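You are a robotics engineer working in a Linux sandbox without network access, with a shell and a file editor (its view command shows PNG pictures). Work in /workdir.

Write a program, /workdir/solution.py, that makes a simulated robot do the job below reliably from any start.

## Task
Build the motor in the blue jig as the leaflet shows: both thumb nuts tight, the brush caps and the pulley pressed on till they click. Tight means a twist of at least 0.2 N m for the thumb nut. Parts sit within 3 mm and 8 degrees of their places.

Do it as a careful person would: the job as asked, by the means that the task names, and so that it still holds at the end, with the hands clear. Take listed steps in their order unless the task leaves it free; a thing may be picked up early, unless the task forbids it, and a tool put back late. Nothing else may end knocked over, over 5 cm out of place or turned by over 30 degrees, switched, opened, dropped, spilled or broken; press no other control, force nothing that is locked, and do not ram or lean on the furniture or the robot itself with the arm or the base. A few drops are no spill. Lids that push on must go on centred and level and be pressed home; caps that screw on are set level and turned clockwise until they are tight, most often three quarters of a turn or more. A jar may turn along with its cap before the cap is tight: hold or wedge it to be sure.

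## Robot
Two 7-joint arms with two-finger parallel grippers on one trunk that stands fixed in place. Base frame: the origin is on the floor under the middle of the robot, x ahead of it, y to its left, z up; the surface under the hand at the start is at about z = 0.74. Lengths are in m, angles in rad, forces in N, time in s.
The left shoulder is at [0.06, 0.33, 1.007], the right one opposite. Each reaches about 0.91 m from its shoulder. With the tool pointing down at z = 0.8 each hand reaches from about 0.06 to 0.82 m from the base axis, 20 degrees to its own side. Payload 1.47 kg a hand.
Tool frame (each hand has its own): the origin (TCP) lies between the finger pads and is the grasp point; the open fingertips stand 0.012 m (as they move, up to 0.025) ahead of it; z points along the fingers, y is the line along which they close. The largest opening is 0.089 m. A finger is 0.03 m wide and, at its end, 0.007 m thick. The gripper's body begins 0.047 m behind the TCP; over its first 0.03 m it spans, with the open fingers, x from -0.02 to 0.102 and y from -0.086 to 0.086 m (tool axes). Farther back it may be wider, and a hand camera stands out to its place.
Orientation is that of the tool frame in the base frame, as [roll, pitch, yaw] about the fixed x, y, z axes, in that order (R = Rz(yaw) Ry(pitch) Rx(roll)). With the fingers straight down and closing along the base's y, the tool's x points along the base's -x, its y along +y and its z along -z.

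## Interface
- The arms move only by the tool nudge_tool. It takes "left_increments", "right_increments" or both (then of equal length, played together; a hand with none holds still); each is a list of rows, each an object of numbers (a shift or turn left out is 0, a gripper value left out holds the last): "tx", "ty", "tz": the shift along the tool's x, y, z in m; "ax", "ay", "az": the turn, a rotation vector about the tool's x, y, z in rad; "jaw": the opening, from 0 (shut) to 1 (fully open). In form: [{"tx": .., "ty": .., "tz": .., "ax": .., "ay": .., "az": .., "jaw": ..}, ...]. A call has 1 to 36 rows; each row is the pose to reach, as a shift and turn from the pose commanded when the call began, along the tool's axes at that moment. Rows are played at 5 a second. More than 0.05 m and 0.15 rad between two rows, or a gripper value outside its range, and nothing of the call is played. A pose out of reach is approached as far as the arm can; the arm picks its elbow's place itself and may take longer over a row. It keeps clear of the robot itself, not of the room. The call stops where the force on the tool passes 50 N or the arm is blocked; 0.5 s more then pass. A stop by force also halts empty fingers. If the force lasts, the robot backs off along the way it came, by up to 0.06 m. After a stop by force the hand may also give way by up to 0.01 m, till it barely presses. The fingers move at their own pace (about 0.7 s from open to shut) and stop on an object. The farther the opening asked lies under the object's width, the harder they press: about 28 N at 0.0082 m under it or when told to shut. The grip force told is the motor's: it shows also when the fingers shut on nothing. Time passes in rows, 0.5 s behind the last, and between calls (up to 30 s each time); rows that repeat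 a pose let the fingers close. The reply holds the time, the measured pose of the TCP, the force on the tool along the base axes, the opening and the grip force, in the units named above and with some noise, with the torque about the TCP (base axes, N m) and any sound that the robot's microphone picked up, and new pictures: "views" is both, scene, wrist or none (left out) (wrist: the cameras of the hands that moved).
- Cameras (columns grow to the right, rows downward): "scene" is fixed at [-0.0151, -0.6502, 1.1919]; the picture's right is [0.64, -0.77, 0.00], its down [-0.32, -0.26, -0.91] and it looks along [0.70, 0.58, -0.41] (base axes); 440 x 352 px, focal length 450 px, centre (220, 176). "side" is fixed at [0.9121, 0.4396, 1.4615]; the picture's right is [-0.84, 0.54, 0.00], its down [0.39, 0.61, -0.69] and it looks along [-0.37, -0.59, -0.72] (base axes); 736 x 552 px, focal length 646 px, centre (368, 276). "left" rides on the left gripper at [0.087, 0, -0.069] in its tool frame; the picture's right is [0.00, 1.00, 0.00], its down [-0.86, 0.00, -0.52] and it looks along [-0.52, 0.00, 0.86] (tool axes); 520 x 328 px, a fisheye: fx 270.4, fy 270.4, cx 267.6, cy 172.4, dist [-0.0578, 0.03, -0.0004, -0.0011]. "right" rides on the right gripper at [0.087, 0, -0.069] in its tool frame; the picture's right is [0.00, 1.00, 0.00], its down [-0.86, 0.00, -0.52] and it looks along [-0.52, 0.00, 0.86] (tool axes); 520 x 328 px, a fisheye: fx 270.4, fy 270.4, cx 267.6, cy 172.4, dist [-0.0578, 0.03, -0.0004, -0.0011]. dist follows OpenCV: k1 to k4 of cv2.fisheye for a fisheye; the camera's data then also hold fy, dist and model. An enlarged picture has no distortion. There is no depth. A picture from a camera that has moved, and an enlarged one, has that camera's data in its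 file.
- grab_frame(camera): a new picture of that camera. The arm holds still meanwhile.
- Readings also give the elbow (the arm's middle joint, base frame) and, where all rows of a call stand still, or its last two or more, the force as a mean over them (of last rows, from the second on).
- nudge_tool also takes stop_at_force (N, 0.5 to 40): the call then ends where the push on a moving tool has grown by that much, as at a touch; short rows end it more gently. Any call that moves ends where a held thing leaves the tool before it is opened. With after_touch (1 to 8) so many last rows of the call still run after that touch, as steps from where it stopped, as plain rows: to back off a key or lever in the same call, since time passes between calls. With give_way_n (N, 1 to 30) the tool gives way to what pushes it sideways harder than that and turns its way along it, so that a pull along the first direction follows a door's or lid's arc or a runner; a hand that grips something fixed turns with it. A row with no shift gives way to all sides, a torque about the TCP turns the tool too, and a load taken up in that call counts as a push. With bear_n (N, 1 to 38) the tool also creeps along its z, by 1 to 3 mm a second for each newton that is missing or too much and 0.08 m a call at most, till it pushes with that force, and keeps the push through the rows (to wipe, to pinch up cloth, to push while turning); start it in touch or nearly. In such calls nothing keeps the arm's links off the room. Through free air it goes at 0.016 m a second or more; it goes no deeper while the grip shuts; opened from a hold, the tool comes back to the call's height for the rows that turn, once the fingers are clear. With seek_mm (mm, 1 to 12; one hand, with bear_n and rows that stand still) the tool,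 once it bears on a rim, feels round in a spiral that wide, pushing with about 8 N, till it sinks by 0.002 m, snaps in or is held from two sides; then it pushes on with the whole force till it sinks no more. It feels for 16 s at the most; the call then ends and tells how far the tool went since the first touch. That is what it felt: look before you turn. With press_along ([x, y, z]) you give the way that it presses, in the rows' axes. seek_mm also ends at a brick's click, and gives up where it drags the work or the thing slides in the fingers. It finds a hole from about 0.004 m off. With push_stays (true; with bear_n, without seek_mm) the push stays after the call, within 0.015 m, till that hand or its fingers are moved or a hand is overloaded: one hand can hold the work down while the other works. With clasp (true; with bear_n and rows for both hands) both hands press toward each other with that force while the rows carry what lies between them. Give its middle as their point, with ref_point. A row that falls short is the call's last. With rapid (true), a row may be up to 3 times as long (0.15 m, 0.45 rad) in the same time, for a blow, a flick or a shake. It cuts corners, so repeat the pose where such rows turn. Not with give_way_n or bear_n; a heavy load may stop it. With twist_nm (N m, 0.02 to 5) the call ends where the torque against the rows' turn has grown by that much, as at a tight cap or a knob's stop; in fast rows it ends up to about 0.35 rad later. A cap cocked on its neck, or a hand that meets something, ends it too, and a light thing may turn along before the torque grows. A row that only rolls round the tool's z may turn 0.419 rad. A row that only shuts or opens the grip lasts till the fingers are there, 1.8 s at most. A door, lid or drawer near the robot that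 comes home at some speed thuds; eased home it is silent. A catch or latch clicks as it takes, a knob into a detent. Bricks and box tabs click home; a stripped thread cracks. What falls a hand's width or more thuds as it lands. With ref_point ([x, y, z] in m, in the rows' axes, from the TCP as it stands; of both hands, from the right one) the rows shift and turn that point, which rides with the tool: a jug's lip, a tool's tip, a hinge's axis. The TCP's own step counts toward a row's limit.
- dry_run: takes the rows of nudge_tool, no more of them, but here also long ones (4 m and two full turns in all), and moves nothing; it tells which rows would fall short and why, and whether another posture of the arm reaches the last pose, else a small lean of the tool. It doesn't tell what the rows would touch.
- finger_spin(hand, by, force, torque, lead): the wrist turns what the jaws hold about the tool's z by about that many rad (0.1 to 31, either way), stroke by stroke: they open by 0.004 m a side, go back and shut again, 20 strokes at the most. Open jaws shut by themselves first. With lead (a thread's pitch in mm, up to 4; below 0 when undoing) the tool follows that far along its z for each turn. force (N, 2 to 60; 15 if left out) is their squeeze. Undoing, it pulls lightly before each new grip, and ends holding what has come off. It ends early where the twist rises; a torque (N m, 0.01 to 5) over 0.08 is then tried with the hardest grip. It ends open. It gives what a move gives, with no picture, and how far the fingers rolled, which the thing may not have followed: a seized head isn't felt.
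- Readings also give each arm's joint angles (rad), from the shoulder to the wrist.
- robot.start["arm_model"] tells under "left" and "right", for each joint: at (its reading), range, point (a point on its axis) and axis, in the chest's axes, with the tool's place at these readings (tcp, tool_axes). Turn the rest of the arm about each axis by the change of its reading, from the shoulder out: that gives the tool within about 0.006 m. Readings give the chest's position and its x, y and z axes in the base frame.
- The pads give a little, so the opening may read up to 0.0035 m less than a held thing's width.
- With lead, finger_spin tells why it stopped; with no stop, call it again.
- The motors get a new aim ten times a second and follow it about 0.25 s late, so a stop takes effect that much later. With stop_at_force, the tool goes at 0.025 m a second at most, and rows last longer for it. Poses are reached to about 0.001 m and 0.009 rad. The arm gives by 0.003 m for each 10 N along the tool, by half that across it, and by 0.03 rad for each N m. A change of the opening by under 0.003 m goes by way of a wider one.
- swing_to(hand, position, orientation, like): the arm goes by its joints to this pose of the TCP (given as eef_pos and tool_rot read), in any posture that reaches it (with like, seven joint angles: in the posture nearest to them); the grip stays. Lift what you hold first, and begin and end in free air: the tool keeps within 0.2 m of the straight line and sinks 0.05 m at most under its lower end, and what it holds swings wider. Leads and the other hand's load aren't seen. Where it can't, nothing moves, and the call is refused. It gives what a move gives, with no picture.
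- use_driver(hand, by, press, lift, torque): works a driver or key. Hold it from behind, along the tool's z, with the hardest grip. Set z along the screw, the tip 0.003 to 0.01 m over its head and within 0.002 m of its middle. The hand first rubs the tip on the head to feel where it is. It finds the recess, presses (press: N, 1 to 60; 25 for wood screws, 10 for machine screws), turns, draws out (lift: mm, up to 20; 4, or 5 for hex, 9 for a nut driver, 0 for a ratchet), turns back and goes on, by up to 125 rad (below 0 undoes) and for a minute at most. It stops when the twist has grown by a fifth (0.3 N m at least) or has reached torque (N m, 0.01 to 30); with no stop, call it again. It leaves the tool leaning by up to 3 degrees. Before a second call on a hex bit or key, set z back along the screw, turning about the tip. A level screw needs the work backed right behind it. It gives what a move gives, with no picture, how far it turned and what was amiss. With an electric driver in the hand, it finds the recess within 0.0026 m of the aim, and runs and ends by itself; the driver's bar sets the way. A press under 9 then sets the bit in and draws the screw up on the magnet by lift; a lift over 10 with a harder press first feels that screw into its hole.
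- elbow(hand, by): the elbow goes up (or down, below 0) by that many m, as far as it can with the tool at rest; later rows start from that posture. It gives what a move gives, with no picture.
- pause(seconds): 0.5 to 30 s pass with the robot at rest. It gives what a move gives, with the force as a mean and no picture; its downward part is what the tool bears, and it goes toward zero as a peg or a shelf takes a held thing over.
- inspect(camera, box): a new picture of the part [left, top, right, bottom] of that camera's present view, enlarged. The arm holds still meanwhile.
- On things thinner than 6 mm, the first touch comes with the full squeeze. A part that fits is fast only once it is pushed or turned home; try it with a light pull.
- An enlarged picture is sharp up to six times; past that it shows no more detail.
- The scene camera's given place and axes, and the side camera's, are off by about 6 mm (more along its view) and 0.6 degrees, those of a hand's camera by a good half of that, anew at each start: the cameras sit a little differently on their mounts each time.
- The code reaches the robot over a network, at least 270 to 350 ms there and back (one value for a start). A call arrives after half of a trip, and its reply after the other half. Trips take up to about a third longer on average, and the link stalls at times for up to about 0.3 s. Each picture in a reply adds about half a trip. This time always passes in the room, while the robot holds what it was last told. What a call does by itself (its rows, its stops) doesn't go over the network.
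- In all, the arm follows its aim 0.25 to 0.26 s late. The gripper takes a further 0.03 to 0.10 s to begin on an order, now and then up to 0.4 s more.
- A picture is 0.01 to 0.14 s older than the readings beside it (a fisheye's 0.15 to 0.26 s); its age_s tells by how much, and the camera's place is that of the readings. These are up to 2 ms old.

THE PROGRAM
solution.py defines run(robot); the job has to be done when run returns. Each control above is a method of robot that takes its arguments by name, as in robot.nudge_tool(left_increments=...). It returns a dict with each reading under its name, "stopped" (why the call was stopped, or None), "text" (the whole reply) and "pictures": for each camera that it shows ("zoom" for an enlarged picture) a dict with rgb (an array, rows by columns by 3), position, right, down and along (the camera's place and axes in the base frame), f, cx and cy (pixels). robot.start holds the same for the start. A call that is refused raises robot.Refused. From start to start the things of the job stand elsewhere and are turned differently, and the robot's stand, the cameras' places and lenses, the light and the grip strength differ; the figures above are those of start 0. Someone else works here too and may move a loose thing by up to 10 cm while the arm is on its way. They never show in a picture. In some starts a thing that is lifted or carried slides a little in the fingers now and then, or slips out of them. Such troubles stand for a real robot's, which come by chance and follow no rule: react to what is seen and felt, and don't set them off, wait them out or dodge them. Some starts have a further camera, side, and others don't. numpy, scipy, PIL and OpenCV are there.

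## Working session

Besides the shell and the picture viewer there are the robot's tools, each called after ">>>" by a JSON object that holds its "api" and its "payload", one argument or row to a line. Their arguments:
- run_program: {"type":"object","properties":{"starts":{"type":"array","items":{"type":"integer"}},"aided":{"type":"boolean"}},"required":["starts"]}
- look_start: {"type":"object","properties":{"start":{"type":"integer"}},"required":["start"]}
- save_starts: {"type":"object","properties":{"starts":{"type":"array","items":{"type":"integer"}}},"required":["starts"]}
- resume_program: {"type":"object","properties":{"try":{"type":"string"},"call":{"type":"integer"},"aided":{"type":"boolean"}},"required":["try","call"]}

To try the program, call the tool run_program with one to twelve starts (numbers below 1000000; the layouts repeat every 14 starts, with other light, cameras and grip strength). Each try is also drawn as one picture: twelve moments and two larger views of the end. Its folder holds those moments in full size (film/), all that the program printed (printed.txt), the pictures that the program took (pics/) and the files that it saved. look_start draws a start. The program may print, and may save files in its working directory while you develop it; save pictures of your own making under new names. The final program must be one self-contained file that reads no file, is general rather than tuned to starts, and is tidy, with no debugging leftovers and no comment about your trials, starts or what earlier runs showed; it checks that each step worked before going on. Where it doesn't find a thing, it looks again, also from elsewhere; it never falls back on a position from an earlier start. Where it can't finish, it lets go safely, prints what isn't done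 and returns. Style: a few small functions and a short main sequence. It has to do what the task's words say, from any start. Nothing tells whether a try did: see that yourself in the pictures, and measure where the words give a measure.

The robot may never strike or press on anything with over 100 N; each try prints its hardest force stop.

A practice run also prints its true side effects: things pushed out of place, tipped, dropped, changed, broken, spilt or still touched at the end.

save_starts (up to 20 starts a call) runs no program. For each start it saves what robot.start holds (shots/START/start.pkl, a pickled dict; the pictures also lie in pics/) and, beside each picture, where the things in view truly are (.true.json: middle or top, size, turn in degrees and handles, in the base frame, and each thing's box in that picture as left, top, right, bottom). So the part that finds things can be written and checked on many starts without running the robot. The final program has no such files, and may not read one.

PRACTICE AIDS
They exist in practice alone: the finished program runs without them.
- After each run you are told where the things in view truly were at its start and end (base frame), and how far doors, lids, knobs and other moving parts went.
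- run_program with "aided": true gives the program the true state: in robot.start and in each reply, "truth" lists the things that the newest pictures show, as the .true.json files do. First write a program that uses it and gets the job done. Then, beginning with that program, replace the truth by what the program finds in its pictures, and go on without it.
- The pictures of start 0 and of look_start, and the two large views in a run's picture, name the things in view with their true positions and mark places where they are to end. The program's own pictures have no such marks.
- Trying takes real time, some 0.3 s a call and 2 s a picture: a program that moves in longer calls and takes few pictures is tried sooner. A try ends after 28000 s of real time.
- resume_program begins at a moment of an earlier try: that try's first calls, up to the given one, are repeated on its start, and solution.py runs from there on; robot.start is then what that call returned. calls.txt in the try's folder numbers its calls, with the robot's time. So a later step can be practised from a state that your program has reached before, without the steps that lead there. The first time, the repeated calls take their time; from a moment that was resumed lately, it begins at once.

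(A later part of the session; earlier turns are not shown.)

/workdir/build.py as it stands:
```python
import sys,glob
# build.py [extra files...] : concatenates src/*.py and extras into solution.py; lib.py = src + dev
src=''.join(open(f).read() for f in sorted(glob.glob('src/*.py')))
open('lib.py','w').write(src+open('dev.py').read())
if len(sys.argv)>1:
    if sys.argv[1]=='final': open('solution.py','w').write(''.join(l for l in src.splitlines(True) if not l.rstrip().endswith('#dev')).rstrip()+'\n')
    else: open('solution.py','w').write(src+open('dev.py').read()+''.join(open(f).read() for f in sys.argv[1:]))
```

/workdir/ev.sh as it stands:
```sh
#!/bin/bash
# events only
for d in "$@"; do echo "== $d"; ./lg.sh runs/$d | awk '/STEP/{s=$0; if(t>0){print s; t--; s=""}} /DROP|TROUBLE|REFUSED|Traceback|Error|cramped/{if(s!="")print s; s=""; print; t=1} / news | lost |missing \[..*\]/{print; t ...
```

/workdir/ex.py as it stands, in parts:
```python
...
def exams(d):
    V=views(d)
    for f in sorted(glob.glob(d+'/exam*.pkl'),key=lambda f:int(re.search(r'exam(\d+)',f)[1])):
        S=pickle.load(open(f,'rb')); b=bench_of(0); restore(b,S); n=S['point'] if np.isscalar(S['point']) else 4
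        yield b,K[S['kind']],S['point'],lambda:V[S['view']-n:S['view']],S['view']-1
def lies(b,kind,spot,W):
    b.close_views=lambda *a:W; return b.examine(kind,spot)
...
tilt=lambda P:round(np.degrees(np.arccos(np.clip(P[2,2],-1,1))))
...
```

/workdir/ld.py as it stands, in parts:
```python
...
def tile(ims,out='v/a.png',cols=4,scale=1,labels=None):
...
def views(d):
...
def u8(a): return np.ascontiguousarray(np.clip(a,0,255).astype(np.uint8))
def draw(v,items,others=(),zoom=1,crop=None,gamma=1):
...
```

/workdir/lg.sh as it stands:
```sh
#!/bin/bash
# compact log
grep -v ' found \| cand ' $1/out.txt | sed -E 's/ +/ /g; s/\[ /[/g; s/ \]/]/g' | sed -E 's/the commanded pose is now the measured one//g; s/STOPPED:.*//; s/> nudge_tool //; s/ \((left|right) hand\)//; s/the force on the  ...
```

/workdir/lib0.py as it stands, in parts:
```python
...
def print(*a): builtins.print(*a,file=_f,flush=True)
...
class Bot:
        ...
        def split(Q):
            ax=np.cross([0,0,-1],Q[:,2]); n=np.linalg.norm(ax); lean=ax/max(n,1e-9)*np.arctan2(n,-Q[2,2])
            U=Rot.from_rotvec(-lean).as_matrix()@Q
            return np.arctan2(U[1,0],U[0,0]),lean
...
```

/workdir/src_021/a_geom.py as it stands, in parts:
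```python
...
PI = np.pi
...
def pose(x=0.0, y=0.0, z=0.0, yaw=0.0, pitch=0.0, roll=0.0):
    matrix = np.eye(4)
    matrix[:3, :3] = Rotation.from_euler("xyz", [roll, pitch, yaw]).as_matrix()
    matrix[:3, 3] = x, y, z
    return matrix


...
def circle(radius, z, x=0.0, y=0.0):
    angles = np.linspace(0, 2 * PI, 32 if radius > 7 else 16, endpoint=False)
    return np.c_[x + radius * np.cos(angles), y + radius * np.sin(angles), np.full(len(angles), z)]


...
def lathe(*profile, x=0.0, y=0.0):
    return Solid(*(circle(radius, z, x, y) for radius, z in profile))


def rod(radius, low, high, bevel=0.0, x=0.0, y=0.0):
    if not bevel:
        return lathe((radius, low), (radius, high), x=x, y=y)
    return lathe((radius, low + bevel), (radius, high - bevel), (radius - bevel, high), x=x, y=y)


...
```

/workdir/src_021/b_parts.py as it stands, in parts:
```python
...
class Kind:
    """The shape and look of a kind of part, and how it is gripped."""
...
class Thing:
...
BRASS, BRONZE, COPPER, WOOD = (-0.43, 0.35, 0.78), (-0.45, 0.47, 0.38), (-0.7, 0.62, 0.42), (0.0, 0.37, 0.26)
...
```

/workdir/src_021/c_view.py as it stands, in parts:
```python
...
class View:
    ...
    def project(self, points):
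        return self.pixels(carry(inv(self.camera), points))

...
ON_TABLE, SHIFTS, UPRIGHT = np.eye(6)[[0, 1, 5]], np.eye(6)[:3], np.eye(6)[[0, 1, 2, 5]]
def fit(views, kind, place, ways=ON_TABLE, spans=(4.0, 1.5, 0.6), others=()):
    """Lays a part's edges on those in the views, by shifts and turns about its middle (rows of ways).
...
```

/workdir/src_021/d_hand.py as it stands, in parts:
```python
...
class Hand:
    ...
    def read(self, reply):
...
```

```bash
cd /workdir && ./ev.sh 021_start51 021_start53 021_start55 021_start57; for d in 54 57; do ./lg.sh runs/021_start$d | grep -A16 "STEP thumb" | grep -v "stroke\|sight\| at " | cut -c1-200 | head -40; echo; done
```

```text
== 021_start51
[123 c71 v35] STEP studded end bell left 1.4 grip [-46 112.68 0 90] from [439 14 740 0 0 -19] to [564 5 750 0 0 -90]
[169 c84 v39] STEP bronze bush left 2.17 grip [0 36.26 0 0] from [672 343 740 0 0 0] to [564 4 758 0 0 -75]
[186 c92 v41] TROUBLE the bronze bush slipped out of the fingers
[224 c108 v49] news [(1.82, [616, 223, 748]), (0.75, [698, 140, 772])]
[243 c116 v53] lost 0.8 (([616., 223., 749]), 71)
[243 c116 v53] STEP bronze bush right 3.64 grip [-7 36.26 0 0] from [688 -26 740 0 0 30] to [564 4 758 0 0 75]
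[442 c200 v79] STEP stud sleeve left 4.92 grip [-10 79.95 0 0] from [698 140 746 0 0 -15] to [564 50 760 0 0 -120]
[460 c208 v81] TROUBLE the stud sleeve slipped out of the fingers
[498 c224 v89] news [(1.46, [564, 206, 748])]
[516 c232 v93] lost 0.86 (([565., 226., 746]), 90)
[516 c232 v93] STEP stud sleeve left 8.8 grip [23.94 68.82 50 0] from [563 186 746 176 -90 91] to [374 145 740 0 0 -120]
[661 c287 v109] STEP bronze bush left 6.52 grip [13.97 32.56 20 0] from [623 217 746 -3 -71 -38] to [378 41 740 0 0 -120]
[677 c295 v111] TROUBLE the bronze bush slipped out of the fingers
[697 c303 v115] news [(1.58, [702, 170, 754]), (1.41, [700, 214, 754])]
[715 c311 v119] lost 0.0 None
[745 c319 v123] lost 0.12 (([710., 209., 755]), 77)
[777 c327 v127] news [(1.59, [481, 72, 748]), (1.58, [683, 132, 754])]
[795 c335 v131] lost 0.89 (([481., 73., 748]), 180)
[889 c376 v151] missing ['bronze bush']
[889 c376 v151] STEP bronze bush right 11.21 grip [13.26 -9.17 60 180] from [480 73 758 -180 0 -135] to [457 -95 751 120 -90 0]
[955 c396 v158] news [(1.83, [462, -99, 748])]
[973 c404 v162] lost 0.64 (([462., -98., 749]), 72)
[973 c404 v162] STEP bronze bush right 4.94 grip [-16.55 28.54 -50 0] from [457 -91 746 5 72 -48] to [446 73 740 0 0 0]
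[1063 c433 v170] STEP thick washer right 2.14 grip [0 26.7 0 0] from [382 -79 740 0 0 45] to [565 -42 847 0 0 31]
[1101 c448 v174] cramped [2.88 -0.75 -1.9 1.55 -0.73 1.37 0.94]
[1111 c452 v175] STEP thick washer right 6.6 grip [5.91 28.92 -10 0] from [730 -72 740 0 0 45] to [564 50 847 0 0 31]
[1238 c499 v185] STEP thumb nut right 4.15 grip [-7 30.85 0 0] from [751 -262 740 0 0 0] to [563 50 855 0 0 31]
[1259 c508 v187] TROUBLE the thumb nut slipped out of the fingers
[1279 c516 v191] news [(2.07, [755, -320, 748])]
[1297 c524 v195] lost 0.0 None
[1329 c533 v199] news []
[1392 c574 v219] news [(2.22, [756, -320, 748]), (0.71, [810, 348, 748]), (0.63, [672, 348, 748])]
[1412 c582 v223] lost 0.0 None
[1443 c591 v227] lost 0.08 (([815., 348., 757]), 88)
[1468 c599 v231] lost 0.09 (([684., 351., 759]), 88)
[1516 c620 v241] news []
[1579 c657 v259] news [(2.12, [756, -320, 748]), (0.69, [810, 350, 748]), (0.51, [671, 350, 748])]
[1601 c666 v263] lost 0.52 (([755., -320., 747]), 172)
[1641 c675 v267] lost 0.08 (([810., 352., 756]), 90)
[1667 c683 v271] lost 0.1 (([682., 349., 757]), 101)
Not done: dev cap; still to be fitted: thumb nut, brush cartridge, brush cartridge, brush cap, brush cap, pull
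== 021_start53
[127 c70 v34] cramped [2.91 -0.72 -2.51 1.19 -0.41 1.36 3.05]
[136 c74 v35] STEP studded end bell right 0.98 grip [46 112.68 0 90] from [424 -58 740 0 0 -67] to [564 -95 750 0 0 -90]
[188 c89 v39] STEP bronze bush right 1.74 grip [0 36.26 0 0] from [539 21 740 0 0 45] to [565 -95 758 0 0 76]
[194 c90 v39] cramped [3.01 -0.95 -2.12 1.63 -0.9 1.09 0.36]
[232 c108 v43] STEP oil ring right 2.3 grip [0 26.02 0 0] from [361 147 740 0 0 60] to [565 -95 760 0 0 60]
[249 c116 v45] TROUBLE the oil ring slipped out of the fingers
[289 c132 v53] news [(2.74, [473, 7, 748])]
[304 c136 v54] cramped [2.77 -0.67 -1.86 1.69 -0.66 1.3 1.18]
[324 c144 v57] lost 0.93 (([473., 7., 744]), 0)
[324 c144 v57] STEP oil ring right 2.19 grip [0 26.02 0 0] from [473 7 740 0 -0 45] to [565 -95 760 0 0 60]
[542 c230 v84] STEP top end bell right 0.9 grip [0 45.2 0 0] from [451 -216 740 0 0 98] to [565 -94 808 0 0 91]
[564 c239 v86] TROUBLE the top end bell slipped out of the fingers
[582 c247 v90] news [(2.69, [494, -214, 748])]
[601 c255 v94] lost 0.65 (([494., -212., 765]), 0)
[601 c255 v94] STEP top end bell right 0.91 grip [0 45.2 0 0] from [494 -212 740 0 -0 103] to [565 -94 808 0 0 91]
[783 c325 v117] STEP thumb nut right 1.24 grip [0 30.85 0 0] from [421 -367 740 0 0 0] to [565 -139 855 0 0 15]
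[800 c333 v119] TROUBLE the thumb nut slipped out of the fingers
[841 c349 v127] news [(2.17, [504, -195, 748])]
[859 c357 v131] lost 0.6 (([504., -194., 746]), 180)
[859 c357 v131] STEP thumb nut right 1.95 grip [0 30.85 0 0] from [688 -270 740 0 0 0] to [565 -139 855 0 0 15]
[899 c365 v133] TROUBLE the thumb nut slipped out of the fingers
[940 c381 v141] news [(2.13, [691, -272, 748])]
[958 c389 v145] lost 0.73 (([690., -272., 747]), 0)
[958 c389 v145] STEP thumb nut right 1.98 grip [0 30.85 0 0] from [690 -272 740 0 0 0] to [565 -139 855 0 0 15]
[994 c397 v147] TROUBLE the thumb nut slipped out of the fingers
[1034 c413 v155] news [(1.77, [604, -198, 748])]
[1052 c421 v159] lost 0.71 (([603., -196., 747]), 1)
[1052 c421 v159] STEP thumb nut right 2.87 grip [-7 30.85 0 0] from [603 -196 740 1 0 75] to [565 -139 855 0 0 15]
[1272 c495 v184] missing ['thumb nut']
[1272 c495 v184] STEP thumb nut right 10.19 grip [11.17 -12.11 60 180] from [503 -194 755 180 0 -90] to [434 -112 753 120 -90 0]
[1337 c516 v191] news [(1.4, [437, -121, 748])]
[1355 c524 v195] lost 0.59 (([436., -120., 753]), 91)
[1355 c524 v195] STEP thumb nut right 9.35 grip [16.24 24.62 30 0] from [432 -114 753 108 -87 14] to [378 -55 740 0 0 -45]
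[1425 c544 v202] news [(2.12, [380, -56, 748])]
[1443 c552 v206] lost 0.75 (([380., -56., 747]), 0)
[1443 c552 v206] STEP thumb nut right 1.37 grip [0 30.85 0 0] from [380 -56 740 0 -0 45] to [565 -48 855 0 0 30]
The motor is built.
== 021_start55
[38 c18 v8] cramped [2.84 -0.55 -2 1.78 -0.54 1.17 -2.28]
[204 c98 v45] missing ['pulley']
[204 c98 v45] STEP thick washer right 2.57 grip [-7 26.7 0 0] from [592 -75 740 0 0 90] to [394 -123 740 0 0 0]
[270 c123 v52] STEP bronze bush left 1.52 grip [0 36.26 0 0] from [440 47 740 0 0 -30] to [565 5 758 0 0 -75]
[283 c130 v54] TROUBLE the bronze bush slipped out of the fingers
[306 c139 v58] news [(1.87, [471, 72, 748])]
[324 c147 v62] lost 0.79 (([471., 72., 749]), 179)
[324 c147 v62] STEP bronze bush right 1.54 grip [0 36.26 0 0] from [400 -39 740 0 0 45] to [565 5 758 0 0 75]
[546 c235 v88] STEP stud sleeve left 3.76 grip [0 79.95 0 0] from [699 139 746 0 0 -15] to [565 52 760 0 0 -60]
[561 c243 v90] TROUBLE the stud sleeve slipped out of the fingers
[601 c259 v98] news [(2.09, [615, 146, 748])]
[619 c267 v102] lost 0.84 (([614., 146., 746]), 90)
[619 c267 v102] STEP stud sleeve left 10.05 grip [24.46 74.37 40 0] from [633 111 746 -90 -85 28] to [374 129 740 0 0 45]
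[651 c276 v104] TROUBLE the stud sleeve slipped out of the fingers
[673 c284 v108] news [(1.17, [440, 291, 748])]
[691 c292 v112] lost 0.86 (([432., 309., 746]), 90)
[691 c292 v112] STEP stud sleeve left 8.9 grip [-24.19 69.02 -50 0] from [414 344 746 89 89 26] to [526 169 740 0 0 45]
[777 c321 v120] STEP top end bell right 1.31 grip [0 45.2 0 0] from [541 -171 740 0 0 95] to [565 4 808 0 0 90]
[803 c330 v122] cramped [2.91 -0.94 -1.79 1.41 -0.91 1.49 -0.49]
[915 c381 v144] missing ['oil ring']
[915 c381 v144] STEP oil ring left 5.52 grip [-10 26.02 0 0] from [763 295 740 0 0 0] to [565 4 847 0 0 -30]
[1010 c415 v155] news [(1.84, [383, 62, 748])]
[1028 c423 v159] lost 0.73 (([383., 61., 750]), 73)
[1028 c423 v159] STEP bronze bush left 6.81 grip [-17.04 30.17 -30 0] from [379 53 747 -21 72 38] to [442 5 740 0 0 -90]
[1395 c561 v192] STEP brush cartridge right 4.08 grip [-10 36.92 0 0] from [713 -113 740 0 0 86] to [524 3 820 0 0 1]
[1412 c569 v194] TROUBLE the brush cartridge slipped out of the fingers
[1433 c577 v198] news [(0.94, [693, -98, 748])]
[1451 c585 v202] lost 0.82 (([692., -98., 750]), 1)
[1451 c585 v202] STEP brush cartridge right 4.33 grip [-10 36.92 0 0] from [692 -98 740 0 0 70] to [524 3 820 0 0 1]
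[1545 c631 v217] STEP pulley right 1.54 grip [0 26.61 0 0] from [448 -312 740 0 0 0] to [564 3 868 0 0 31]
[1562 c639 v219] TROUBLE the pulley slipped out of the fingers
[1572 c641 v219] cramped [2.89 -0.68 -1.96 1.59 -0.64 1.32 -1.95]
[1623 c660 v227] news [(2.3, [543, -113, 748])]
[1641 c668 v231] lost 0.91 (([543., -112., 748]), 180)
[1641 c668 v231] STEP pulley right 10.36 grip [14.57 -11.11 60 180] from [543 -112 756 180 -0 -105] to [450 -78 752 -60 -90 0]
[1710 c689 v238] news [(1.14, [444, -75, 748])]
[1728 c697 v242] lost 0.8 (([444., -75., 752]), 90)
[1728 c697 v242] STEP pulley right 9.62 grip [-18.54 24.41 -50 0] from [448 -82 752 -70 90 51] to [446 85 740 0 0 15]
[1796 c720 v249] news [(2.47, [445, 85, 748])]
[1814 c728 v253] lost 0.76 (([445., 85., 748]), 0)
[1814 c728 v253] STEP pulley left 1.53 grip [0 26.61 0 0] from [445 85 740 -0 0 -75] to [564 3 868 0 0 -29]
[1841 c736 v255] cramped [2.91 -0.62 -2.1 1.63 -0.57 1.22 0.42]
The motor is built.
== 021_start57
[65 c29 v13] cramped [2.86 -0.59 -2.19 1.67 -0.57 1.02 0.72]
[79 c34 v14] cramped [2.99 -0.59 -1.98 1.77 -0.93 1.26 2.29]
[163 c82 v36] cramped [2.82 -0.69 -2.51 1.24 -0.39 1.34 3.06]
[172 c86 v37] STEP armature left 2.57 grip [0 82.49 0 0] from [536 -48 750 0 0 -45] to [698 220 752 0 0 -15]
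[202 c88 v37] cramped [3.01 -0.91 -1.93 1.48 -0.86 1.35 0.36]
[235 c102 v41] STEP studded end bell right 1.41 grip [46 112.68 0 90] from [428 32 740 0 0 -168] to [564 -45 750 0 0 -90]
[770 c321 v104] STEP thumb nut right 1.69 grip [0 30.85 0 0] from [598 -330 740 0 0 0] to [565 1 855 0 0 29]
[826 c343 v110] TROUBLE the thumb nut is not seen at its place
[880 c362 v118] news [(2.03, [527, 58, 748])]
[904 c371 v122] lost 0.64 (([526., 58., 746]), 179)
[998 c412 v142] missing ['thumb nut']
[998 c412 v142] STEP thumb nut left 10.19 grip [11.17 -12.11 60 180] from [526 57 755 180 0 105] to [442 62 753 60 -90 0]
[1063 c433 v149] news [(1.43, [437, 52, 748])]
[1081 c441 v153] lost 0.66 (([436., 53., 752]), 91)
[1081 c441 v153] STEP thumb nut left 8.71 grip [-18.7 21.3 -60 0] from [440 59 753 -134 89 101] to [446 -109 740 0 0 -45]
[1159 c463 v160] news [(2.1, [449, -108, 748])]
[1177 c471 v164] lost 0.76 (([448., -107., 747]), 1)
[1177 c471 v164] STEP thumb nut right 1.55 grip [0 30.85 0 0] from [448 -107 740 0 0 60] to [563 1 855 0 0 31]
The motor is built.
[808 c317 v107] STEP thumb nut right 2.13 grip [0. 30.85 0. 0.] from [638. -251. 740. 0. 0. 15.] to [613. -39. 855. 0. 0. 29.] real 1866
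[817 c322 v109] held 25.7 0.9 [-0.74 0.38 0.35 0.07 0.17 -0.07]
[823 c325 v110] load 0.77 [-0.05 -0.07 0. -0. 0. -0.] slid 0.81 [-2.65 0.46 -2.07 1.99 1.97 0.05]
[823 c326 v111] guide stud 1.0 [-0.14 0.34]
[829 c328 v111] down 5.9 [0.17 -0.82] [-1.5 0.6 1.6]
[834 c331 v112] motor 0.77 [0.94 0.44 -1.55]
[834 c331 v112] sits 0.71 [0.2 -0.62 0.]
[953 c356 v112] ['row 5: T
[955 c357 v112] STEP thumb nut right 5.05 grip [-10. 30.85 0. 0.] from [756. -292. 740. 0. 0. -45.] to [615. 52. 855. 0. 0. 28.] real 2534
[967 c362 v114] held 25.6 0.9 [0.9 0.45 1.06 -0.02 -0.06 -0.18]
[975 c365 v115] load 0.84 [-0.1 -0.03 0. -0. 0. 0.] slid 0.82 [-0.16 0.03 0.01 0.47 0.61 0.]
[975 c366 v116] guide stud 0.66 [4.41 -2.42]
[981 c368 v116] ["row 8: F
[981 c368 v116] down 14.7 [0.56 0.83] [-0.4 0.3 0.5]
[987 c369 v116] ['went: [0.005, 0.0013, -0.0187]', 'row 3: sank; '] 
[987 c369 v116] seek -4.0 [0. -0.5 1.]
[990 c371 v116] down -1.6 [1.66 -0.07] [3. 0.8 3.5]
[993 c372 v116] ['heard: thud'] 
[995 c374 v117] motor 0.77 [-0.52 0.1 0.08]
[995 c374 v117] sits 0.24 [0.52 0.28 0.]
[1001 c376 v118] motor 0.73 [-0.95 -0.11 0.31]
[1001 c376 v118] sits 0.2 [3.77 3.55 -0.]
--
[1185 c436 v146] STEP thumb nut left 10.88 grip [20.57 22.12 30. 0.] from [726. 194. 752. 84. -88. -114.] to [444. 17. 740. 0. 0. 60.] real 3018
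[1215 c441 v148] held 25.5 0.78 [0.39 0.07 -0.27 0.14 0.27 0.1]
[1220 c443 v148] ['heard: thud', 'row 9: the held thing left the tool; '] 
[1221 c444 v148] TROUBLE the thumb nut slipped out of the fingers
[1242 c452 v152] news []
[1261 c460 v156] news [(0.21, [669.0, 33.0, 748.0])]
[1280 c468 v160] lean thumb nut 0.26 0.15 [668.92 20.39 743.45 13.22 64.73 -165.36]
[1280 c468 v160] lean thumb nut 0.28 0.14 [656.33 21.47 748.55 -166.49 65.19 -165.87]
[1280 c468 v160] lean thumb nut 0.08 0.07 [663.28 37.29 732.68 -3.83 27.36 -65.22]
[1280 c468 v160] lean thumb nut 0.11 0.07 [665.1 30.77 746.39 -178.9 24.91 -66.34]
[1280 c468 v160] lean thumb nut 0.4 0.1 [641.63 19.76 746.76 31.77 84.73 41.91]
[1280 c468 v160] lean thumb nut 0.41 0.1 [656.43 22.78 748.53 -111.2 86.26 83.74]
[1280 c468 v160] lost 0.0 None
[1325 c491 v171] cramped [2.91 -0.94 -2.55 0.77 -0.47 1.52 3.01]
[1365 c512 v180] news [(1.67, [843.0, 152.0, 748.0]), (0.54, [756.0, -299.0, 748.0])]

[655 c285 v99] STEP thumb nut right 1.23 grip [0. 30.85 0. 0.] from [539. -349. 740. 0. 0. 0.] to [564. -89. 855. 0. 0. 30.] real 1460
[664 c290 v101] held 25.3 0.93 [0.1 -0.07 0.08 -0.03 -0.07 0.03]
[670 c293 v102] load 0.77 [-0.14 -0.1 0. -0. 0. 0.] slid 0.77 [-1.5 -0.45 -0.99 -1.95 1.68 -0.06]
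[670 c294 v103] guide stud 0.99 [-0.07 -0.16]
[676 c296 v103] ["row 8: F
[676 c296 v103] down 13.4 [0.69 -0.22] [0.1 -0.5 0.4]
[694 c297 v103] ['went: [-0.0032, -0.0024, -0.0013]'] 
[694 c297 v103] seek 4.3 [2.9 0.9 6.5]
[696 c299 v103] down 4.3 [-0.91 -2.02] [-1. -3.1 10.1]
[701 c301 v103] miss [-1.48 -1.47 4.93 0.38 -0.52 -0.72] [-0.3 -0.1 0.2]
[702 c303 v104] motor 0.77 [-0.89 -0.33 -0.99]
[702 c303 v104] sits 0.72 [0.16 0.27 0.]
[769 c320 v104] ['row 4: T
[770 c321 v104] STEP thumb nut right 1.69 grip [0. 30.85 0. 0.] from [598. -330. 740. 0. 0. 0.] to [565. 1. 855. 0. 0. 29.] real 1914
[781 c326 v106] held 25.5 0.92 [0.42 -0.15 0.58 -0.21 -0.33 0.08]
[788 c329 v107] load 0.79 [-0.04 0.01 0. 0. 0. 0.] slid 0.8 [-0.2 0.07 -0.06 0.28 0.52 0.]
[788 c330 v108] guide stud 0.7 [4.77 -3.24]
[794 c332 v108] ["row 8: F
[794 c332 v108] down 14.9 [0.17 -0.11] [-0.4 0.1 0.7]
[801 c333 v108] ['went: [0.0026, -0.006, -0.0055]', 'row 3: sank; '] 
[801 c333 v108] seek 9.4 [-1. -0.1 0.5]
[804 c335 v108] ["row 4: F
[804 c335 v108] down 8.6 [2.07 -1.41] [2.8 0.1 0.]
[813 c336 v108] ['went: [0.0022, 0.0031, -0.0058]', 'row 3: sank; '] 
[813 c336 v108] seek 2.6 [2.2 -0.3 -0.7]
[815 c338 v108] down 3.4 [0.17 1.19] [3. 0.4 2.5]
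[817 c339 v108] ['heard: thud'] 
[820 c341 v109] motor 0.75 [-0.44 -0.36 0.93]
--
[998 c412 v142] STEP thumb nut left 10.19 grip [11.17 -12.11 60. 180.] from [526. 57. 755. 180. 0. 105.] to [442. 62. 753. 60. -90. 0.] real 2601
[1025 c418 v144] held 25.2 0.55 [-0.16 -0.07 0.06 0.2 -0. 0.06]
[1034 c421 v145] load 0.79 [-0. -0.14 1.53 -1.27 -0. -0.] slid 0.85 [0.87 0.05 -1.46 1.68 0.04 -0.63]
[1039 c423 v145] down 6.2 [-0.27 -0.07] [-2.4 0.9 10.1]
[1063 c433 v149] news [(1.43, [437.0, 52.0, 748.0])]
[1081 c441 v153] lean thumb nut 0.65 0.73 [440.4 58.81 752.59 -150.01 88.94 85.67]
[1081 c441 v153] lean thumb nut 0.44 0.67 [431.82 46.06 753.76 130.68 81.02 -172.79]
[1081 c441 v153] lean thumb nut 0.52 0.57 [433.99 50.66 754.72 -179.41 6.81 179.88]
[1081 c441 v153] lean thumb nut 0.47 0.6 [435.74 50.51 740.25 -3.13 7.95 179.5]
[1081 c441 v153] lean thumb nut 0.5 0.55 [435.96 52.42 734.23 8.79 -4.15 -0.18]
[1081 c441 v153] lean thumb nut 0.47 0.53 [435.42 50.04 750.82 -170.41 -0.13 -0.23]
```

```bash
cd /workdir && export OMP_NUM_THREADS=1 && python3 build.py && cat > t1.py <<'E'
from ld import *
import lib
ims=[]
for d,ns in (('54',(111,116)),('57',(103,108))):
    V=views('runs/021_start'+d)
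    for n in ns: ims.append(u8(V[n].rgb)); print(V[n].rgb.shape)
tile(ims,cols=4,scale=0.6)
E
python3 t1.py; for d in runs/02[01]_* runs/019_*; do grep -h " guide " $d/out.txt; done | sed -E 's/.*guide //; s/[][]/ /g' | awk '{n=NF; s=$(n-2); x=$(n-1); y=$n; k=$1; r=sqrt(x*x+y*y); c[k]++; if(r>m[k])m[k]=r; if(r>1.6||s<0.75)print k,s,x,y} END{for(k in c)print k,c[k],m[k]}' | sort | column -c 200
```

```text
(520, 520, 3)
(520, 520, 3)
(520, 520, 3)
(520, 520, 3)bash: column: command not found
```

View /workdir/v/a.png

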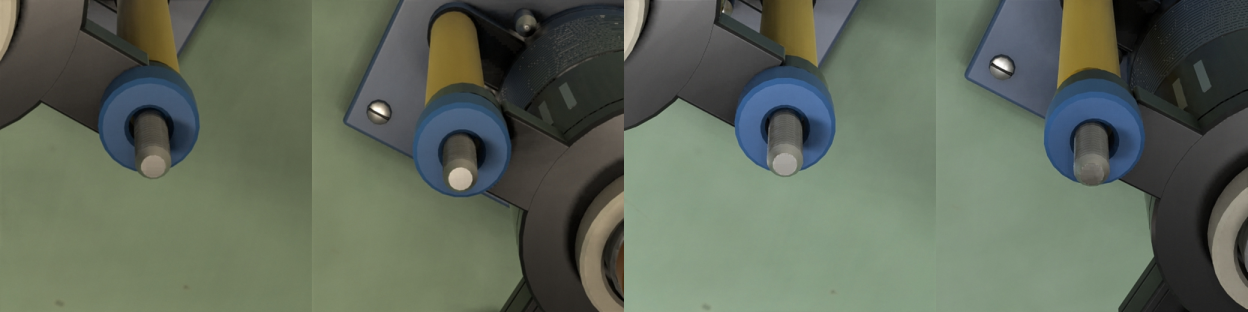

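```bash
cd /workdir && for d in runs/02[01]_* runs/019_*; do grep -h " guide " $d/out.txt; done | sed -E 's/.*guide //; s/[][]/ /g' | awk '{n=NF; s=$(n-2); x=$(n-1); y=$n; k=$1; r=sqrt(x*x+y*y); c[k]++; if(r>m[k])m[k]=r; if(r>1.6||s<0.75)print k,s,x,y} END{for(k in c)print k,c[k],m[k]}' | sort | paste - - - - - -
```

```text
brush 0.0 -3.74 -3.01	brush 0.41 -3.96 -1.83	brush 0.51 0.15 -0.48	brush 0.52 -0.35 -0.13	brush 0.52 -0.49 -0.42	brush 0.56 -0.36 -0.33
brush 0.58 -0.17 -0.23	brush 0.6 -0.34 -0.15	brush 0.6 -0.72 0.19	brush 0.6 0.2 -0.08	brush 0.61 -0.42 0.03	brush 0.62 -0.4 0.2
brush 0.77 1.73 -3.05	brush 0.81 0.55 -1.77	brush 0.85 1.87 -1.12	brush 0.87 1.25 1.47	brush 20 4.8008	cartridge 18 1.27883
shaft 0.88 1.51 -1.26	shaft 0.9 0.3 2.01	shaft 0.96 1.74 -0.51	shaft 39 2.03226	socket 3 0.839524	stud 0.66 4.41 -2.42
stud 0.7 4.77 -3.24	stud 0.85 -2.27 -0.48	stud 0.86 -1.65 0.13	stud 0.88 -1.63 0.5	stud 0.88 -1.77 0.14	stud 0.99 -1.51 0.59
stud 84 5.76632					
```

```bash
cd /workdir && export OMP_NUM_THREADS=1 && cat > t2.py <<'E'
from ex import *
ims=[]
for d,n0 in (('51',195),('57',153),('57',164)):
    for b,kind,p,W,n in exams('runs/021_start'+d):
        if n!=n0: continue
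        L=[]; lib.log=lambda *a: print(*[np.round(x,2) if not isinstance(x,str) else x for x in a]) if 'lean' in a[0] else None
        W=W(); s,th=lies(b,kind,p,W); print(d,n,s,b.table)
        for v in W:
            c=v.project(np.array([p]))[0]; ims.append(cv2.resize(cv2.getRectSubPix(u8(v.rgb),(200,200),tuple(map(float,c))),None,fx=1.8,fy=1.8,interpolation=cv2.INTER_CUBIC))
tile(ims,cols=4)
E
python3 t2.py
```

```text
   lean thumb nut 0.56 0.8 [ 755.19 -319.76  734.7     0.33    0.09    0.  ]
   lean thumb nut 0.47 0.78 [ 755.15 -319.83  751.68 -176.58   -3.48   -0.04]
   lean thumb nut 0.53 0.81 [ 756.11 -320.33  753.97  177.21   -5.99 -179.83]
   lean thumb nut 0.46 0.8 [ 753.95 -319.6   737.04   -2.83   -5.99 -179.82]
   lean thumb nut 0.52 0.8 [ 755.02 -326.88  737.37  -11.44   45.1    71.22]
   lean thumb nut 0.45 0.79 [ 755.01 -314.33  749.2   158.82   40.19   62.11]
   lean thumb nut 0.56 0.8 [ 755.2  -319.73  734.66    0.47    0.13    0.  ]
   lean thumb nut 0.45 0.78 [ 755.01 -319.97  751.8  -178.87   -2.48    0.04]
   lean thumb nut 0.53 0.81 [ 756.22 -320.34  753.88  176.85   -6.58 -179.77]
   lean thumb nut 0.48 0.8 [ 752.95 -319.56  736.76   -2.97   -9.45 -179.8 ]
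   lean thumb nut 0.49 0.8 [ 750.69 -314.45  737.42   11.7    46.81  -31.23]
   lean thumb nut 0.42 0.76 [ 758.13 -324.1   747.99 -168.06   40.8   -35.5 ]
51 195 0.5459005834727061 740.0600777124168
   lean thumb nut 0.69 0.73 [ 440.41   58.81  752.58 -130.26   88.54  105.43]
   lean thumb nut 0.5 0.67 [ 431.82   46.07  753.72  134.62   81.73 -168.89]
   lean thumb nut 0.57 0.57 [ 435.23   49.24  754.06  166.46   -0.29 -179.65]
   lean thumb nut 0.51 0.61 [ 435.2    52.4   740.81  -17.05    0.48 -179.65]
   lean thumb nut 0.49 0.64 [428.56  48.28 746.61   4.47  51.09  27.81]
   lean thumb nut 0.53 0.59 [439.64  52.94 754.45 172.74  51.15  15.79]
   lean thumb nut 0.69 0.73 [ 440.41   58.81  752.59 -119.01   88.03  116.72]
   lean thumb nut 0.49 0.67 [ 431.81   46.07  753.74  130.14   81.13 -173.4 ]
   lean thumb nut 0.53 0.58 [ 434.94   49.79  756.49  177.84    1.26 -179.98]
   lean thumb nut 0.47 0.59 [ 436.23   48.22  740.65    3.94    7.98 -179.52]
   lean thumb nut 0.51 0.63 [434.34  42.86 746.14   0.47  51.17  83.67]
   lean thumb nut 0.54 0.6 [ 436.27   55.5   755.19 -169.26   53.9    88.72]
57 153 0.6947032047073619 739.9305639055966
   lean thumb nut 0.79 0.89 [ 448.16 -107.24  739.6     0.25    0.55    0.  ]
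   lean thumb nut 0.32 0.86 [ 448.24 -107.78  756.58 -174.72    4.42    0.32]
   lean thumb nut 0.44 0.89 [ 448.34 -107.34  758.59  179.96   -0.47 -180.  ]
   lean thumb nut 0.59 0.89 [ 448.38 -106.94  740.65   -3.13    0.65 -179.99]
   lean thumb nut 0.45 0.9 [ 454.67 -109.41  743.17   -5.86   45.22  153.11]
   lean thumb nut 0.29 0.86 [ 443.15 -105.7   752.2   176.58   47.68  157.53]
57 164 0.772989428864896 739.9305639055966
```

View /workdir/v/a.png

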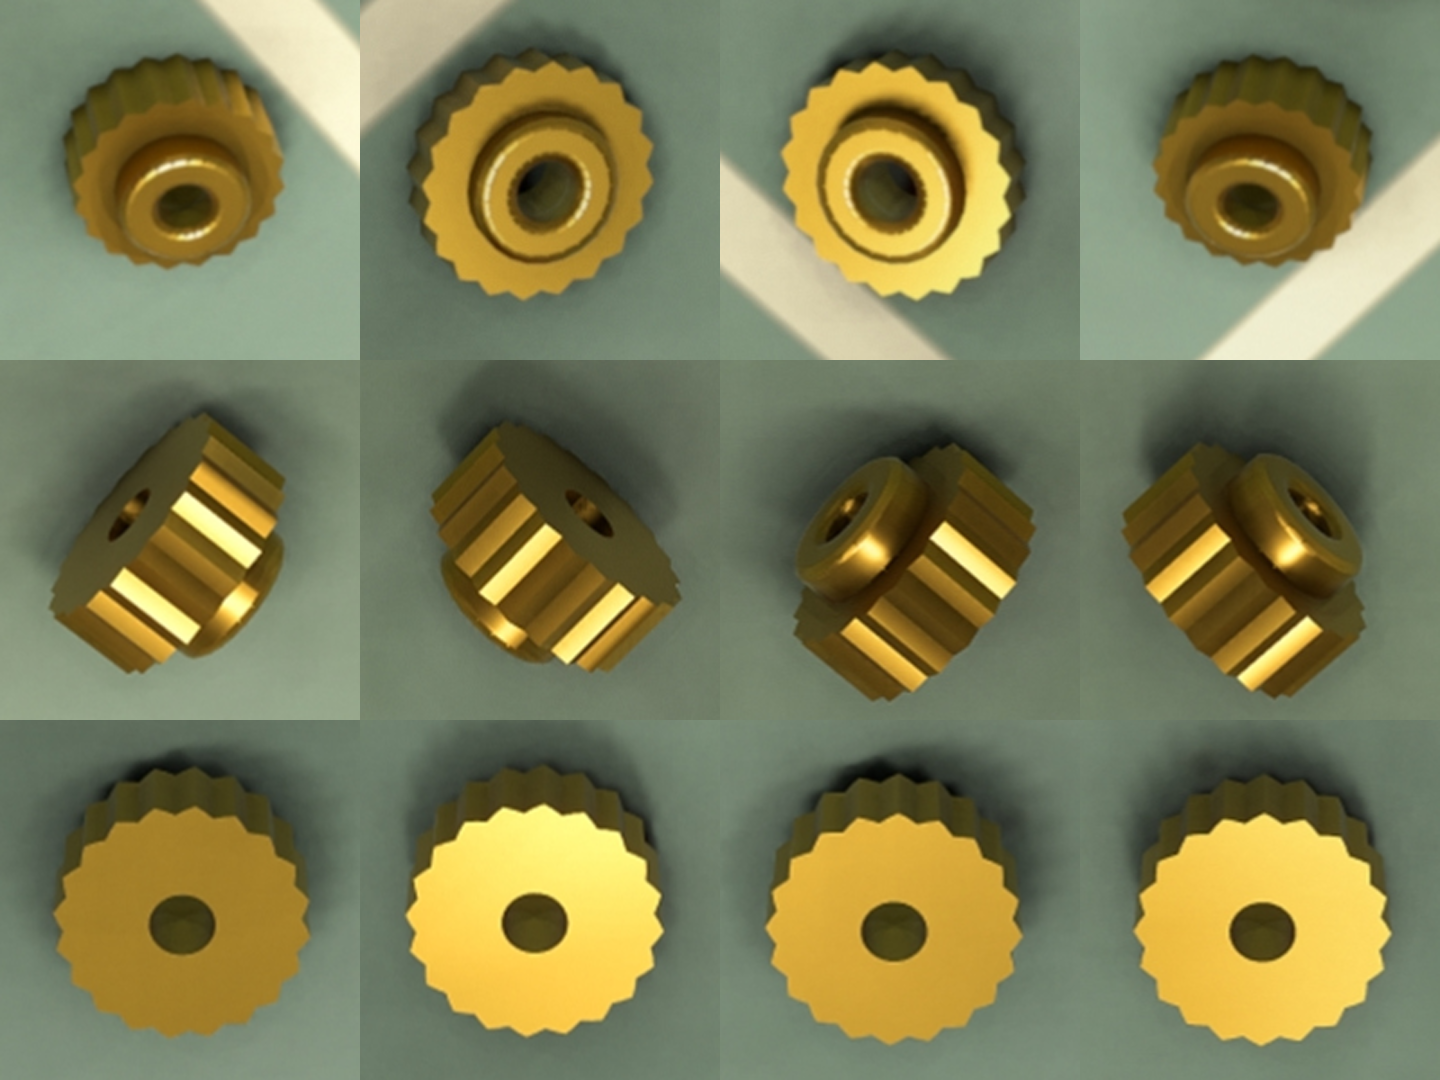

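```bash
cd /workdir && export OMP_NUM_THREADS=1 && cat > t3.py <<'E'
from ex import *
C=[]
for d,n0,P in (('51',195,pose(755.3,-320,755,roll=PI)),('57',122,pose(526,57.5,755,roll=PI)),('53',131,pose(503.5,-194,755,roll=PI)),('57',153,pose(440.41,58.81,752.58,*np.radians([105.43,88.54,-130.26]))),('53',195,pose(432,-114,753,*np.radians([14,-87,108]))),('57',164,pose(448.16,-107.24,740))):
    V=views('runs/021_start'+d); C.append((V[n0-3:n0+1],P))
pickle.dump([P for _,P in C],open('v/nutP.pkl','wb'))
def nut(r,h,bv,bore,R=12.6):
    return Kind('n',[rod(R,h,15),lathe((r-bv,0),(r,bv),(r,h)) if bv>0 else rod(r,-bv,h)],[circle(3.35,15)],BRASS,(4,12,14),under=[circle(b,z) for b,z in bore])
for a in [(9,4,0,[(3.35,0)]),(7.5,5,0,[(3.35,0)]),(7.5,5,-.5,[(3.35,0.5)]),(7.5,5,-.8,[(3.35,0.8)]),(7.5,5,1,[(3.35,1),(4.3,0)]),(7.8,5,-.5,[(3.35,0.5)]),(7.2,5,-.5,[(3.35,0.5)]),(7.5,5.5,-.5,[(3.35,0.5)]),(7.5,4.5,-.5,[(3.35,0.5)]),(7.5,5,-.5,[(3.35,0.5)],12.4)]:
    k=nut(*a); out=[]
    for W,P in C:
        Q=fit(W,k,P,SHIFTS,(2,1))[0]; Q,s=fit(W,k,Q,np.eye(6),(1.2,.6)); out.append('%.2f(%.1f,%d)'%(s,Thing(k,Q).lowest,tilt(Q)))
    print(a,*out)
E
python3 t3.py
```

```text
(9, 4, 0, [(3.35, 0)]) 0.54(737.5,174) 0.61(738.6,179) 0.61(738.6,179) 0.69(739.8,91) 0.63(740.2,91) 0.79(739.5,0)
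(7.5, 5, 0, [(3.35, 0)]) 0.66(739.2,179) 0.75(738.7,177) 0.72(738.8,178) 0.85(739.4,91) 0.81(740.0,91) 0.76(739.4,1)
(7.5, 5, -0.5, [(3.35, 0.5)]) 0.65(738.9,178) 0.77(739.0,177) 0.74(738.6,177) 0.83(739.4,91) 0.79(740.0,91) 0.77(740.0,0)
(7.5, 5, -0.8, [(3.35, 0.8)]) 0.64(739.1,178) 0.77(739.1,177) 0.75(739.0,178) 0.81(739.4,91) 0.81(740.0,91) 0.76(740.3,0)
(7.5, 5, 1, [(3.35, 1), (4.3, 0)]) 0.60(739.1,178) 0.75(739.3,177) 0.74(739.2,178) 0.82(739.5,91) 0.80(740.0,91) 0.77(739.5,0)
(7.8, 5, -0.5, [(3.35, 0.5)]) 0.67(739.1,179) 0.79(739.2,179) 0.79(739.2,179) 0.85(739.6,91) 0.82(740.0,91) 0.75(740.0,0)
(7.2, 5, -0.5, [(3.35, 0.5)]) 0.64(739.2,179) 0.76(739.5,180) 0.77(739.3,179) 0.80(739.4,91) 0.79(739.9,91) 0.76(740.0,0)
(7.5, 5.5, -0.5, [(3.35, 0.5)]) 0.66(739.6,179) 0.75(739.2,177) 0.74(739.1,177) 0.75(739.1,91) 0.70(739.9,90) 0.75(739.9,0)
(7.5, 4.5, -0.5, [(3.35, 0.5)]) 0.65(738.7,178) 0.76(738.7,177) 0.75(738.6,178) 0.79(739.9,91) 0.74(740.0,91) 0.79(740.0,0)
(7.5, 5, -0.5, [(3.35, 0.5)], 12.4) 0.61(739.0,178) 0.71(739.1,178) 0.71(738.9,177) 0.82(739.9,91) 0.77(740.3,91) 0.65(739.8,1)
```

```bash
cd /workdir && export OMP_NUM_THREADS=1 && cat > t4.py <<'E'
exec(open('t3.py').read().split('for a in')[0])
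def nut(r,h,bv,bore,R=12.6,top=15):
    return Kind('n',[rod(R,h,top),lathe((r-bv,0),(r,bv),(r,h)) if bv>0 else rod(r,-bv,h)],[circle(3.35,top)],BRASS,(4,12,14),under=[circle(b,z) for b,z in bore])
for a in [(8,5,0,[(3.35,0.8)]),(8,5,-.5,[(3.35,0.8)]),(8,5,-.8,[(3.35,0.8)]),(8,5,1,[(3.35,1),(4.3,0)]),(8,5,1,[(3.35,1)]),(8,5,-.8,[(3.35,0.8)],12.75),(8,5,-.8,[(3.35,0.8)],12.6,14.5),(8,5,-.8,[(3.35,0.8)],12.6,14),(8,5,-.8,[(3.35,0.8)],12.75,14.5)]:
    k=nut(*a); out=[]; ims=[]
    for W,P in C:
        Q=fit(W,k,P,SHIFTS,(2,1))[0]; Q,s=fit(W,k,Q,np.eye(6),(1.2,.6)); out.append('%.2f(%.1f,%d)'%(s,Thing(k,Q).lowest,tilt(Q)))
        ims+=[draw(v,[(k,Q)],zoom=2,crop=360) for v in W[::2]]
    print(a,*out)
    if a==(8,5,-.8,[(3.35,0.8)]): tile(ims[:4]+ims[6:8]+ims[10:],cols=4)
E
python3 t4.py
```

```text
(8, 5, 0, [(3.35, 0.8)]) 0.66(739.1,179) 0.76(739.1,179) 0.78(739.2,180) 0.79(739.4,91) 0.77(739.9,91) 0.76(739.5,0)
(8, 5, -0.5, [(3.35, 0.8)]) 0.66(739.2,179) 0.80(739.4,180) 0.81(739.4,180) 0.85(739.5,91) 0.83(740.0,91) 0.76(739.9,1)
(8, 5, -0.8, [(3.35, 0.8)]) 0.67(739.2,179) 0.80(739.6,180) 0.83(739.5,180) 0.85(739.5,91) 0.83(739.9,91) 0.77(740.3,0)
(8, 5, 1, [(3.35, 1), (4.3, 0)]) 0.71(739.4,179) 0.81(739.5,180) 0.83(739.5,180) 0.87(739.5,91) 0.83(739.9,91) 0.76(739.4,1)
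(8, 5, 1, [(3.35, 1)]) 0.71(739.4,179) 0.81(739.6,179) 0.84(739.6,180) 0.87(739.5,91) 0.83(740.0,91) 0.76(739.4,1)
(8, 5, -0.8, [(3.35, 0.8)], 12.75) 0.68(739.3,180) 0.82(739.6,180) 0.82(739.5,180) 0.86(739.3,91) 0.86(739.7,91) 0.81(740.3,0)
(8, 5, -0.8, [(3.35, 0.8)], 12.6, 14.5) 0.69(739.6,179) 0.80(740.0,180) 0.84(740.0,180) 0.73(739.0,91) 0.71(740.0,90) 0.74(740.7,0)
(8, 5, -0.8, [(3.35, 0.8)], 12.6, 14) 0.68(740.1,179) 0.80(740.5,180) 0.83(740.5,180) 0.68(739.7,91) 0.65(739.9,90) 0.73(741.2,0)
(8, 5, -0.8, [(3.35, 0.8)], 12.75, 14.5) 0.70(739.6,179) 0.83(740.0,180) 0.84(740.0,180) 0.73(739.2,91) 0.73(739.6,90) 0.79(740.8,0)
```

View /workdir/v/a.png

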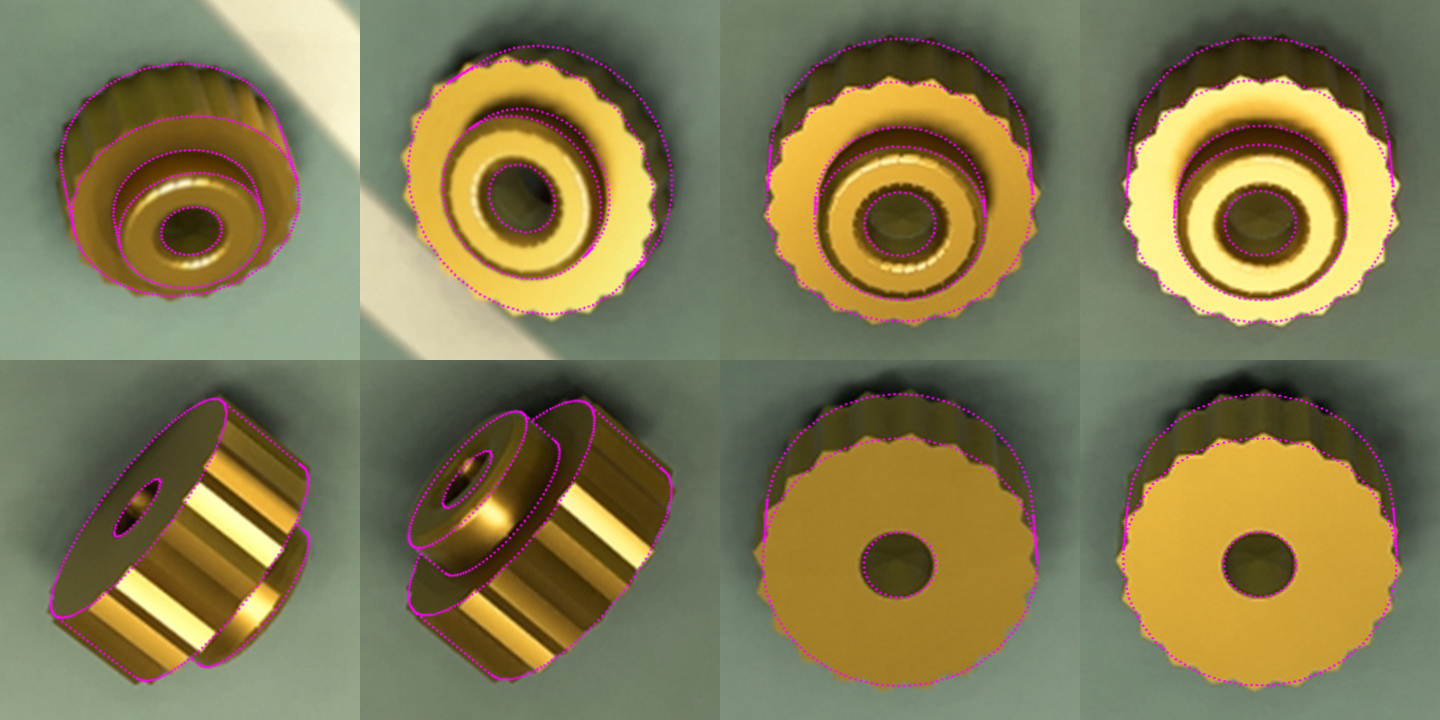

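```bash
cd /workdir && ls runs/021_start46 | grep -v "pkl"; sed -n '408,414p' runs/021_start46/calls.txt | cut -c1-420; for d in runs/021_*; do ./lg.sh $d | grep "STEP" | grep -B1 -m1 "STEP brush cart" | awk '{printf "%s %s %s %s %s %s %s| ", $5,$6,$7,$10,$11,$12,$13}'; echo $d; done
```

```text
calls.txt
film
film.png
out.txt
pics
printed.txt
solution.py
408 1024.2 s nudge_tool
409 1029.0 s nudge_tool
410 1033.3 s nudge_tool
411 1034.7 s nudge_tool
412 1036.7 s nudge_tool
413 1041.6 s nudge_tool
414 1045.8 s nudge_tool
thumb nut right [0. 30.85 0. 0.]| brush cartridge right [10. 36.92 0. 0.]| runs/021_start46
thumb nut right [-0.3 35.02 -30. 0.]| brush cartridge right [10. 36.92 0. 0.]| runs/021_start47
thumb nut left [0. 30.85 0. 0.]| brush cartridge right [10. 36.92 0. 0.]| runs/021_start48
thumb nut right [0. 30.85 0. 0.]| brush cartridge right [10. 36.92 0. 0.]| runs/021_start50
runs/021_start51
thumb nut right [-10. 30.85 0. 0.]| brush cartridge right [10. 36.92 0. 0.]| runs/021_start52
thumb nut right [0. 30.85 0. 0.]| brush cartridge right [-0. 36.99 0. 90.]| runs/021_start53
runs/021_start54
thumb nut left [-10. 30.85 0. 0.]| brush cartridge right [10. 36.92 0. 0.]| runs/021_start55
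thumb nut right [0. 30.85 0. 0.]| brush cartridge left [-3.83 40.55 20. 0.]| runs/021_start56
thumb nut right [0. 30.85 0. 0.]| brush cartridge right [10. 36.92 0. 0.]| runs/021_start57
thumb nut right [-3.98 33.07 -10. 0.]| brush cartridge right [10. 36.92 0. 0.]| runs/021_start58
```

```bash
cd /workdir && ./lg.sh runs/021_start54 | grep -A32 -m1 "STEP studded" | cut -c1-190
```

```text
[136 c74 v35] STEP studded end bell left 1.69 grip [-46. 112.68 0. 90.] from [463. 77. 740. 0. 0. -99.] to [614. 5. 750. 0. 0. -90.] real 312
[161 c76 v36] sight 0.89 [0.37 1.56 0. 0. 0. 0.07]
[165 c77 v36] at [0.5 -2.28 1.19 0.02 0.11 -0.1]
[167 c79 v37] held 5.6 0.91 [-0.04 -1.11 1.12 -0.31 -0.03 -0.06]
[173 c82 v38] load 0.39 [-0.75 -1.04 -0. 0. 0. -0.56] slid 0.67 [-1.14 5.47 -15.45 -0.21 0.32 1.09]
[179 c84 v38] ["row 9: F
[179 c84 v38] down 18.21 [0.14 0.75] [0.3 0.3 0.4]
[197 c85 v38] ['went: [-0.0019, -0.0011, -0.0026]'] 
[197 c85 v38] seek 15.71 [0.7 0.1 6.8]
[200 c87 v38] ["row 4: F
[200 c87 v38] down 15.11 [1.34 0.25] [0.6 -0.1 -0.5]
[217 c88 v38] ['went: [0.0026, 0.0013, -0.0017]'] 
[217 c88 v38] seek 12.11 [-0.5 -0.7 6.7]
[220 c90 v38] ["row 5: F
[220 c90 v38] down 12.81 [1.84 -0.35] [-0.3 0. 0.1]
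[223 c92 v39] load 0.42 [0.54 -0.2 0. -0. -0. 1.31] slid 0.55 [-0.51 0.97 -3.3 -3.62 0.3 0.03]
[230 c94 v39] ["row 12: F
[230 c94 v39] down 10.65 [1.57 0.79] [-0.3 1.2 0.8]
[247 c95 v39] ['went: [0.0025, -0.001, -0.0003]'] 
[247 c95 v39] seek 10.35 [-0.2 0. 6.7]
[250 c96 v39] miss [0.56 -0.15 5.6 0.39 -0.35 -1.25] [0.1 0.2 -1.6]
[252 c98 v40] load 0.41 [0.04 -0.98 -0. -0.01 -0. 1.77] slid 0.47 [-1.2 0.17 2.09 -1.05 0.63 -0.16]
[252 c98 v40] wide 0.66 [0.26 -4.74 -0.01 -0.06 -0.02 7.7]
[258 c100 v40] ["row 11: F
[258 c100 v40] down 10.53 [0.43 -0.43] [0.4 -0.5 0.]
[276 c101 v40] ['went: [-0.0002, -0.0008, -0.001]'] 
[276 c101 v40] seek 9.33 [0. 0.2 7.]
[276 c101 v40] TROUBLE the studded end bell does not go in
[280 c102 v40] miss [0.64 3.59 4.56 0.29 -0.59 -0.17] [0. -0.9 -1.2]
[281 c104 v41] load 0.48 [-0.27 -0.32 -0. -0. -0. 1.23] slid 0.67 [-1.16 -4.42 0.14 -2.11 0.59 -0.28]
[287 c106 v41] down -1.71 [-0.47 0.79] [-1.2 1.4 2.8]
[311 c116 v45] news [(2.88, [448.0, 87.0, 748.0])]
[330 c124 v49] lean studded end bell 0.82 0.71 [448.18 86.51 739.87 -0.16 0.07 95.21]
```

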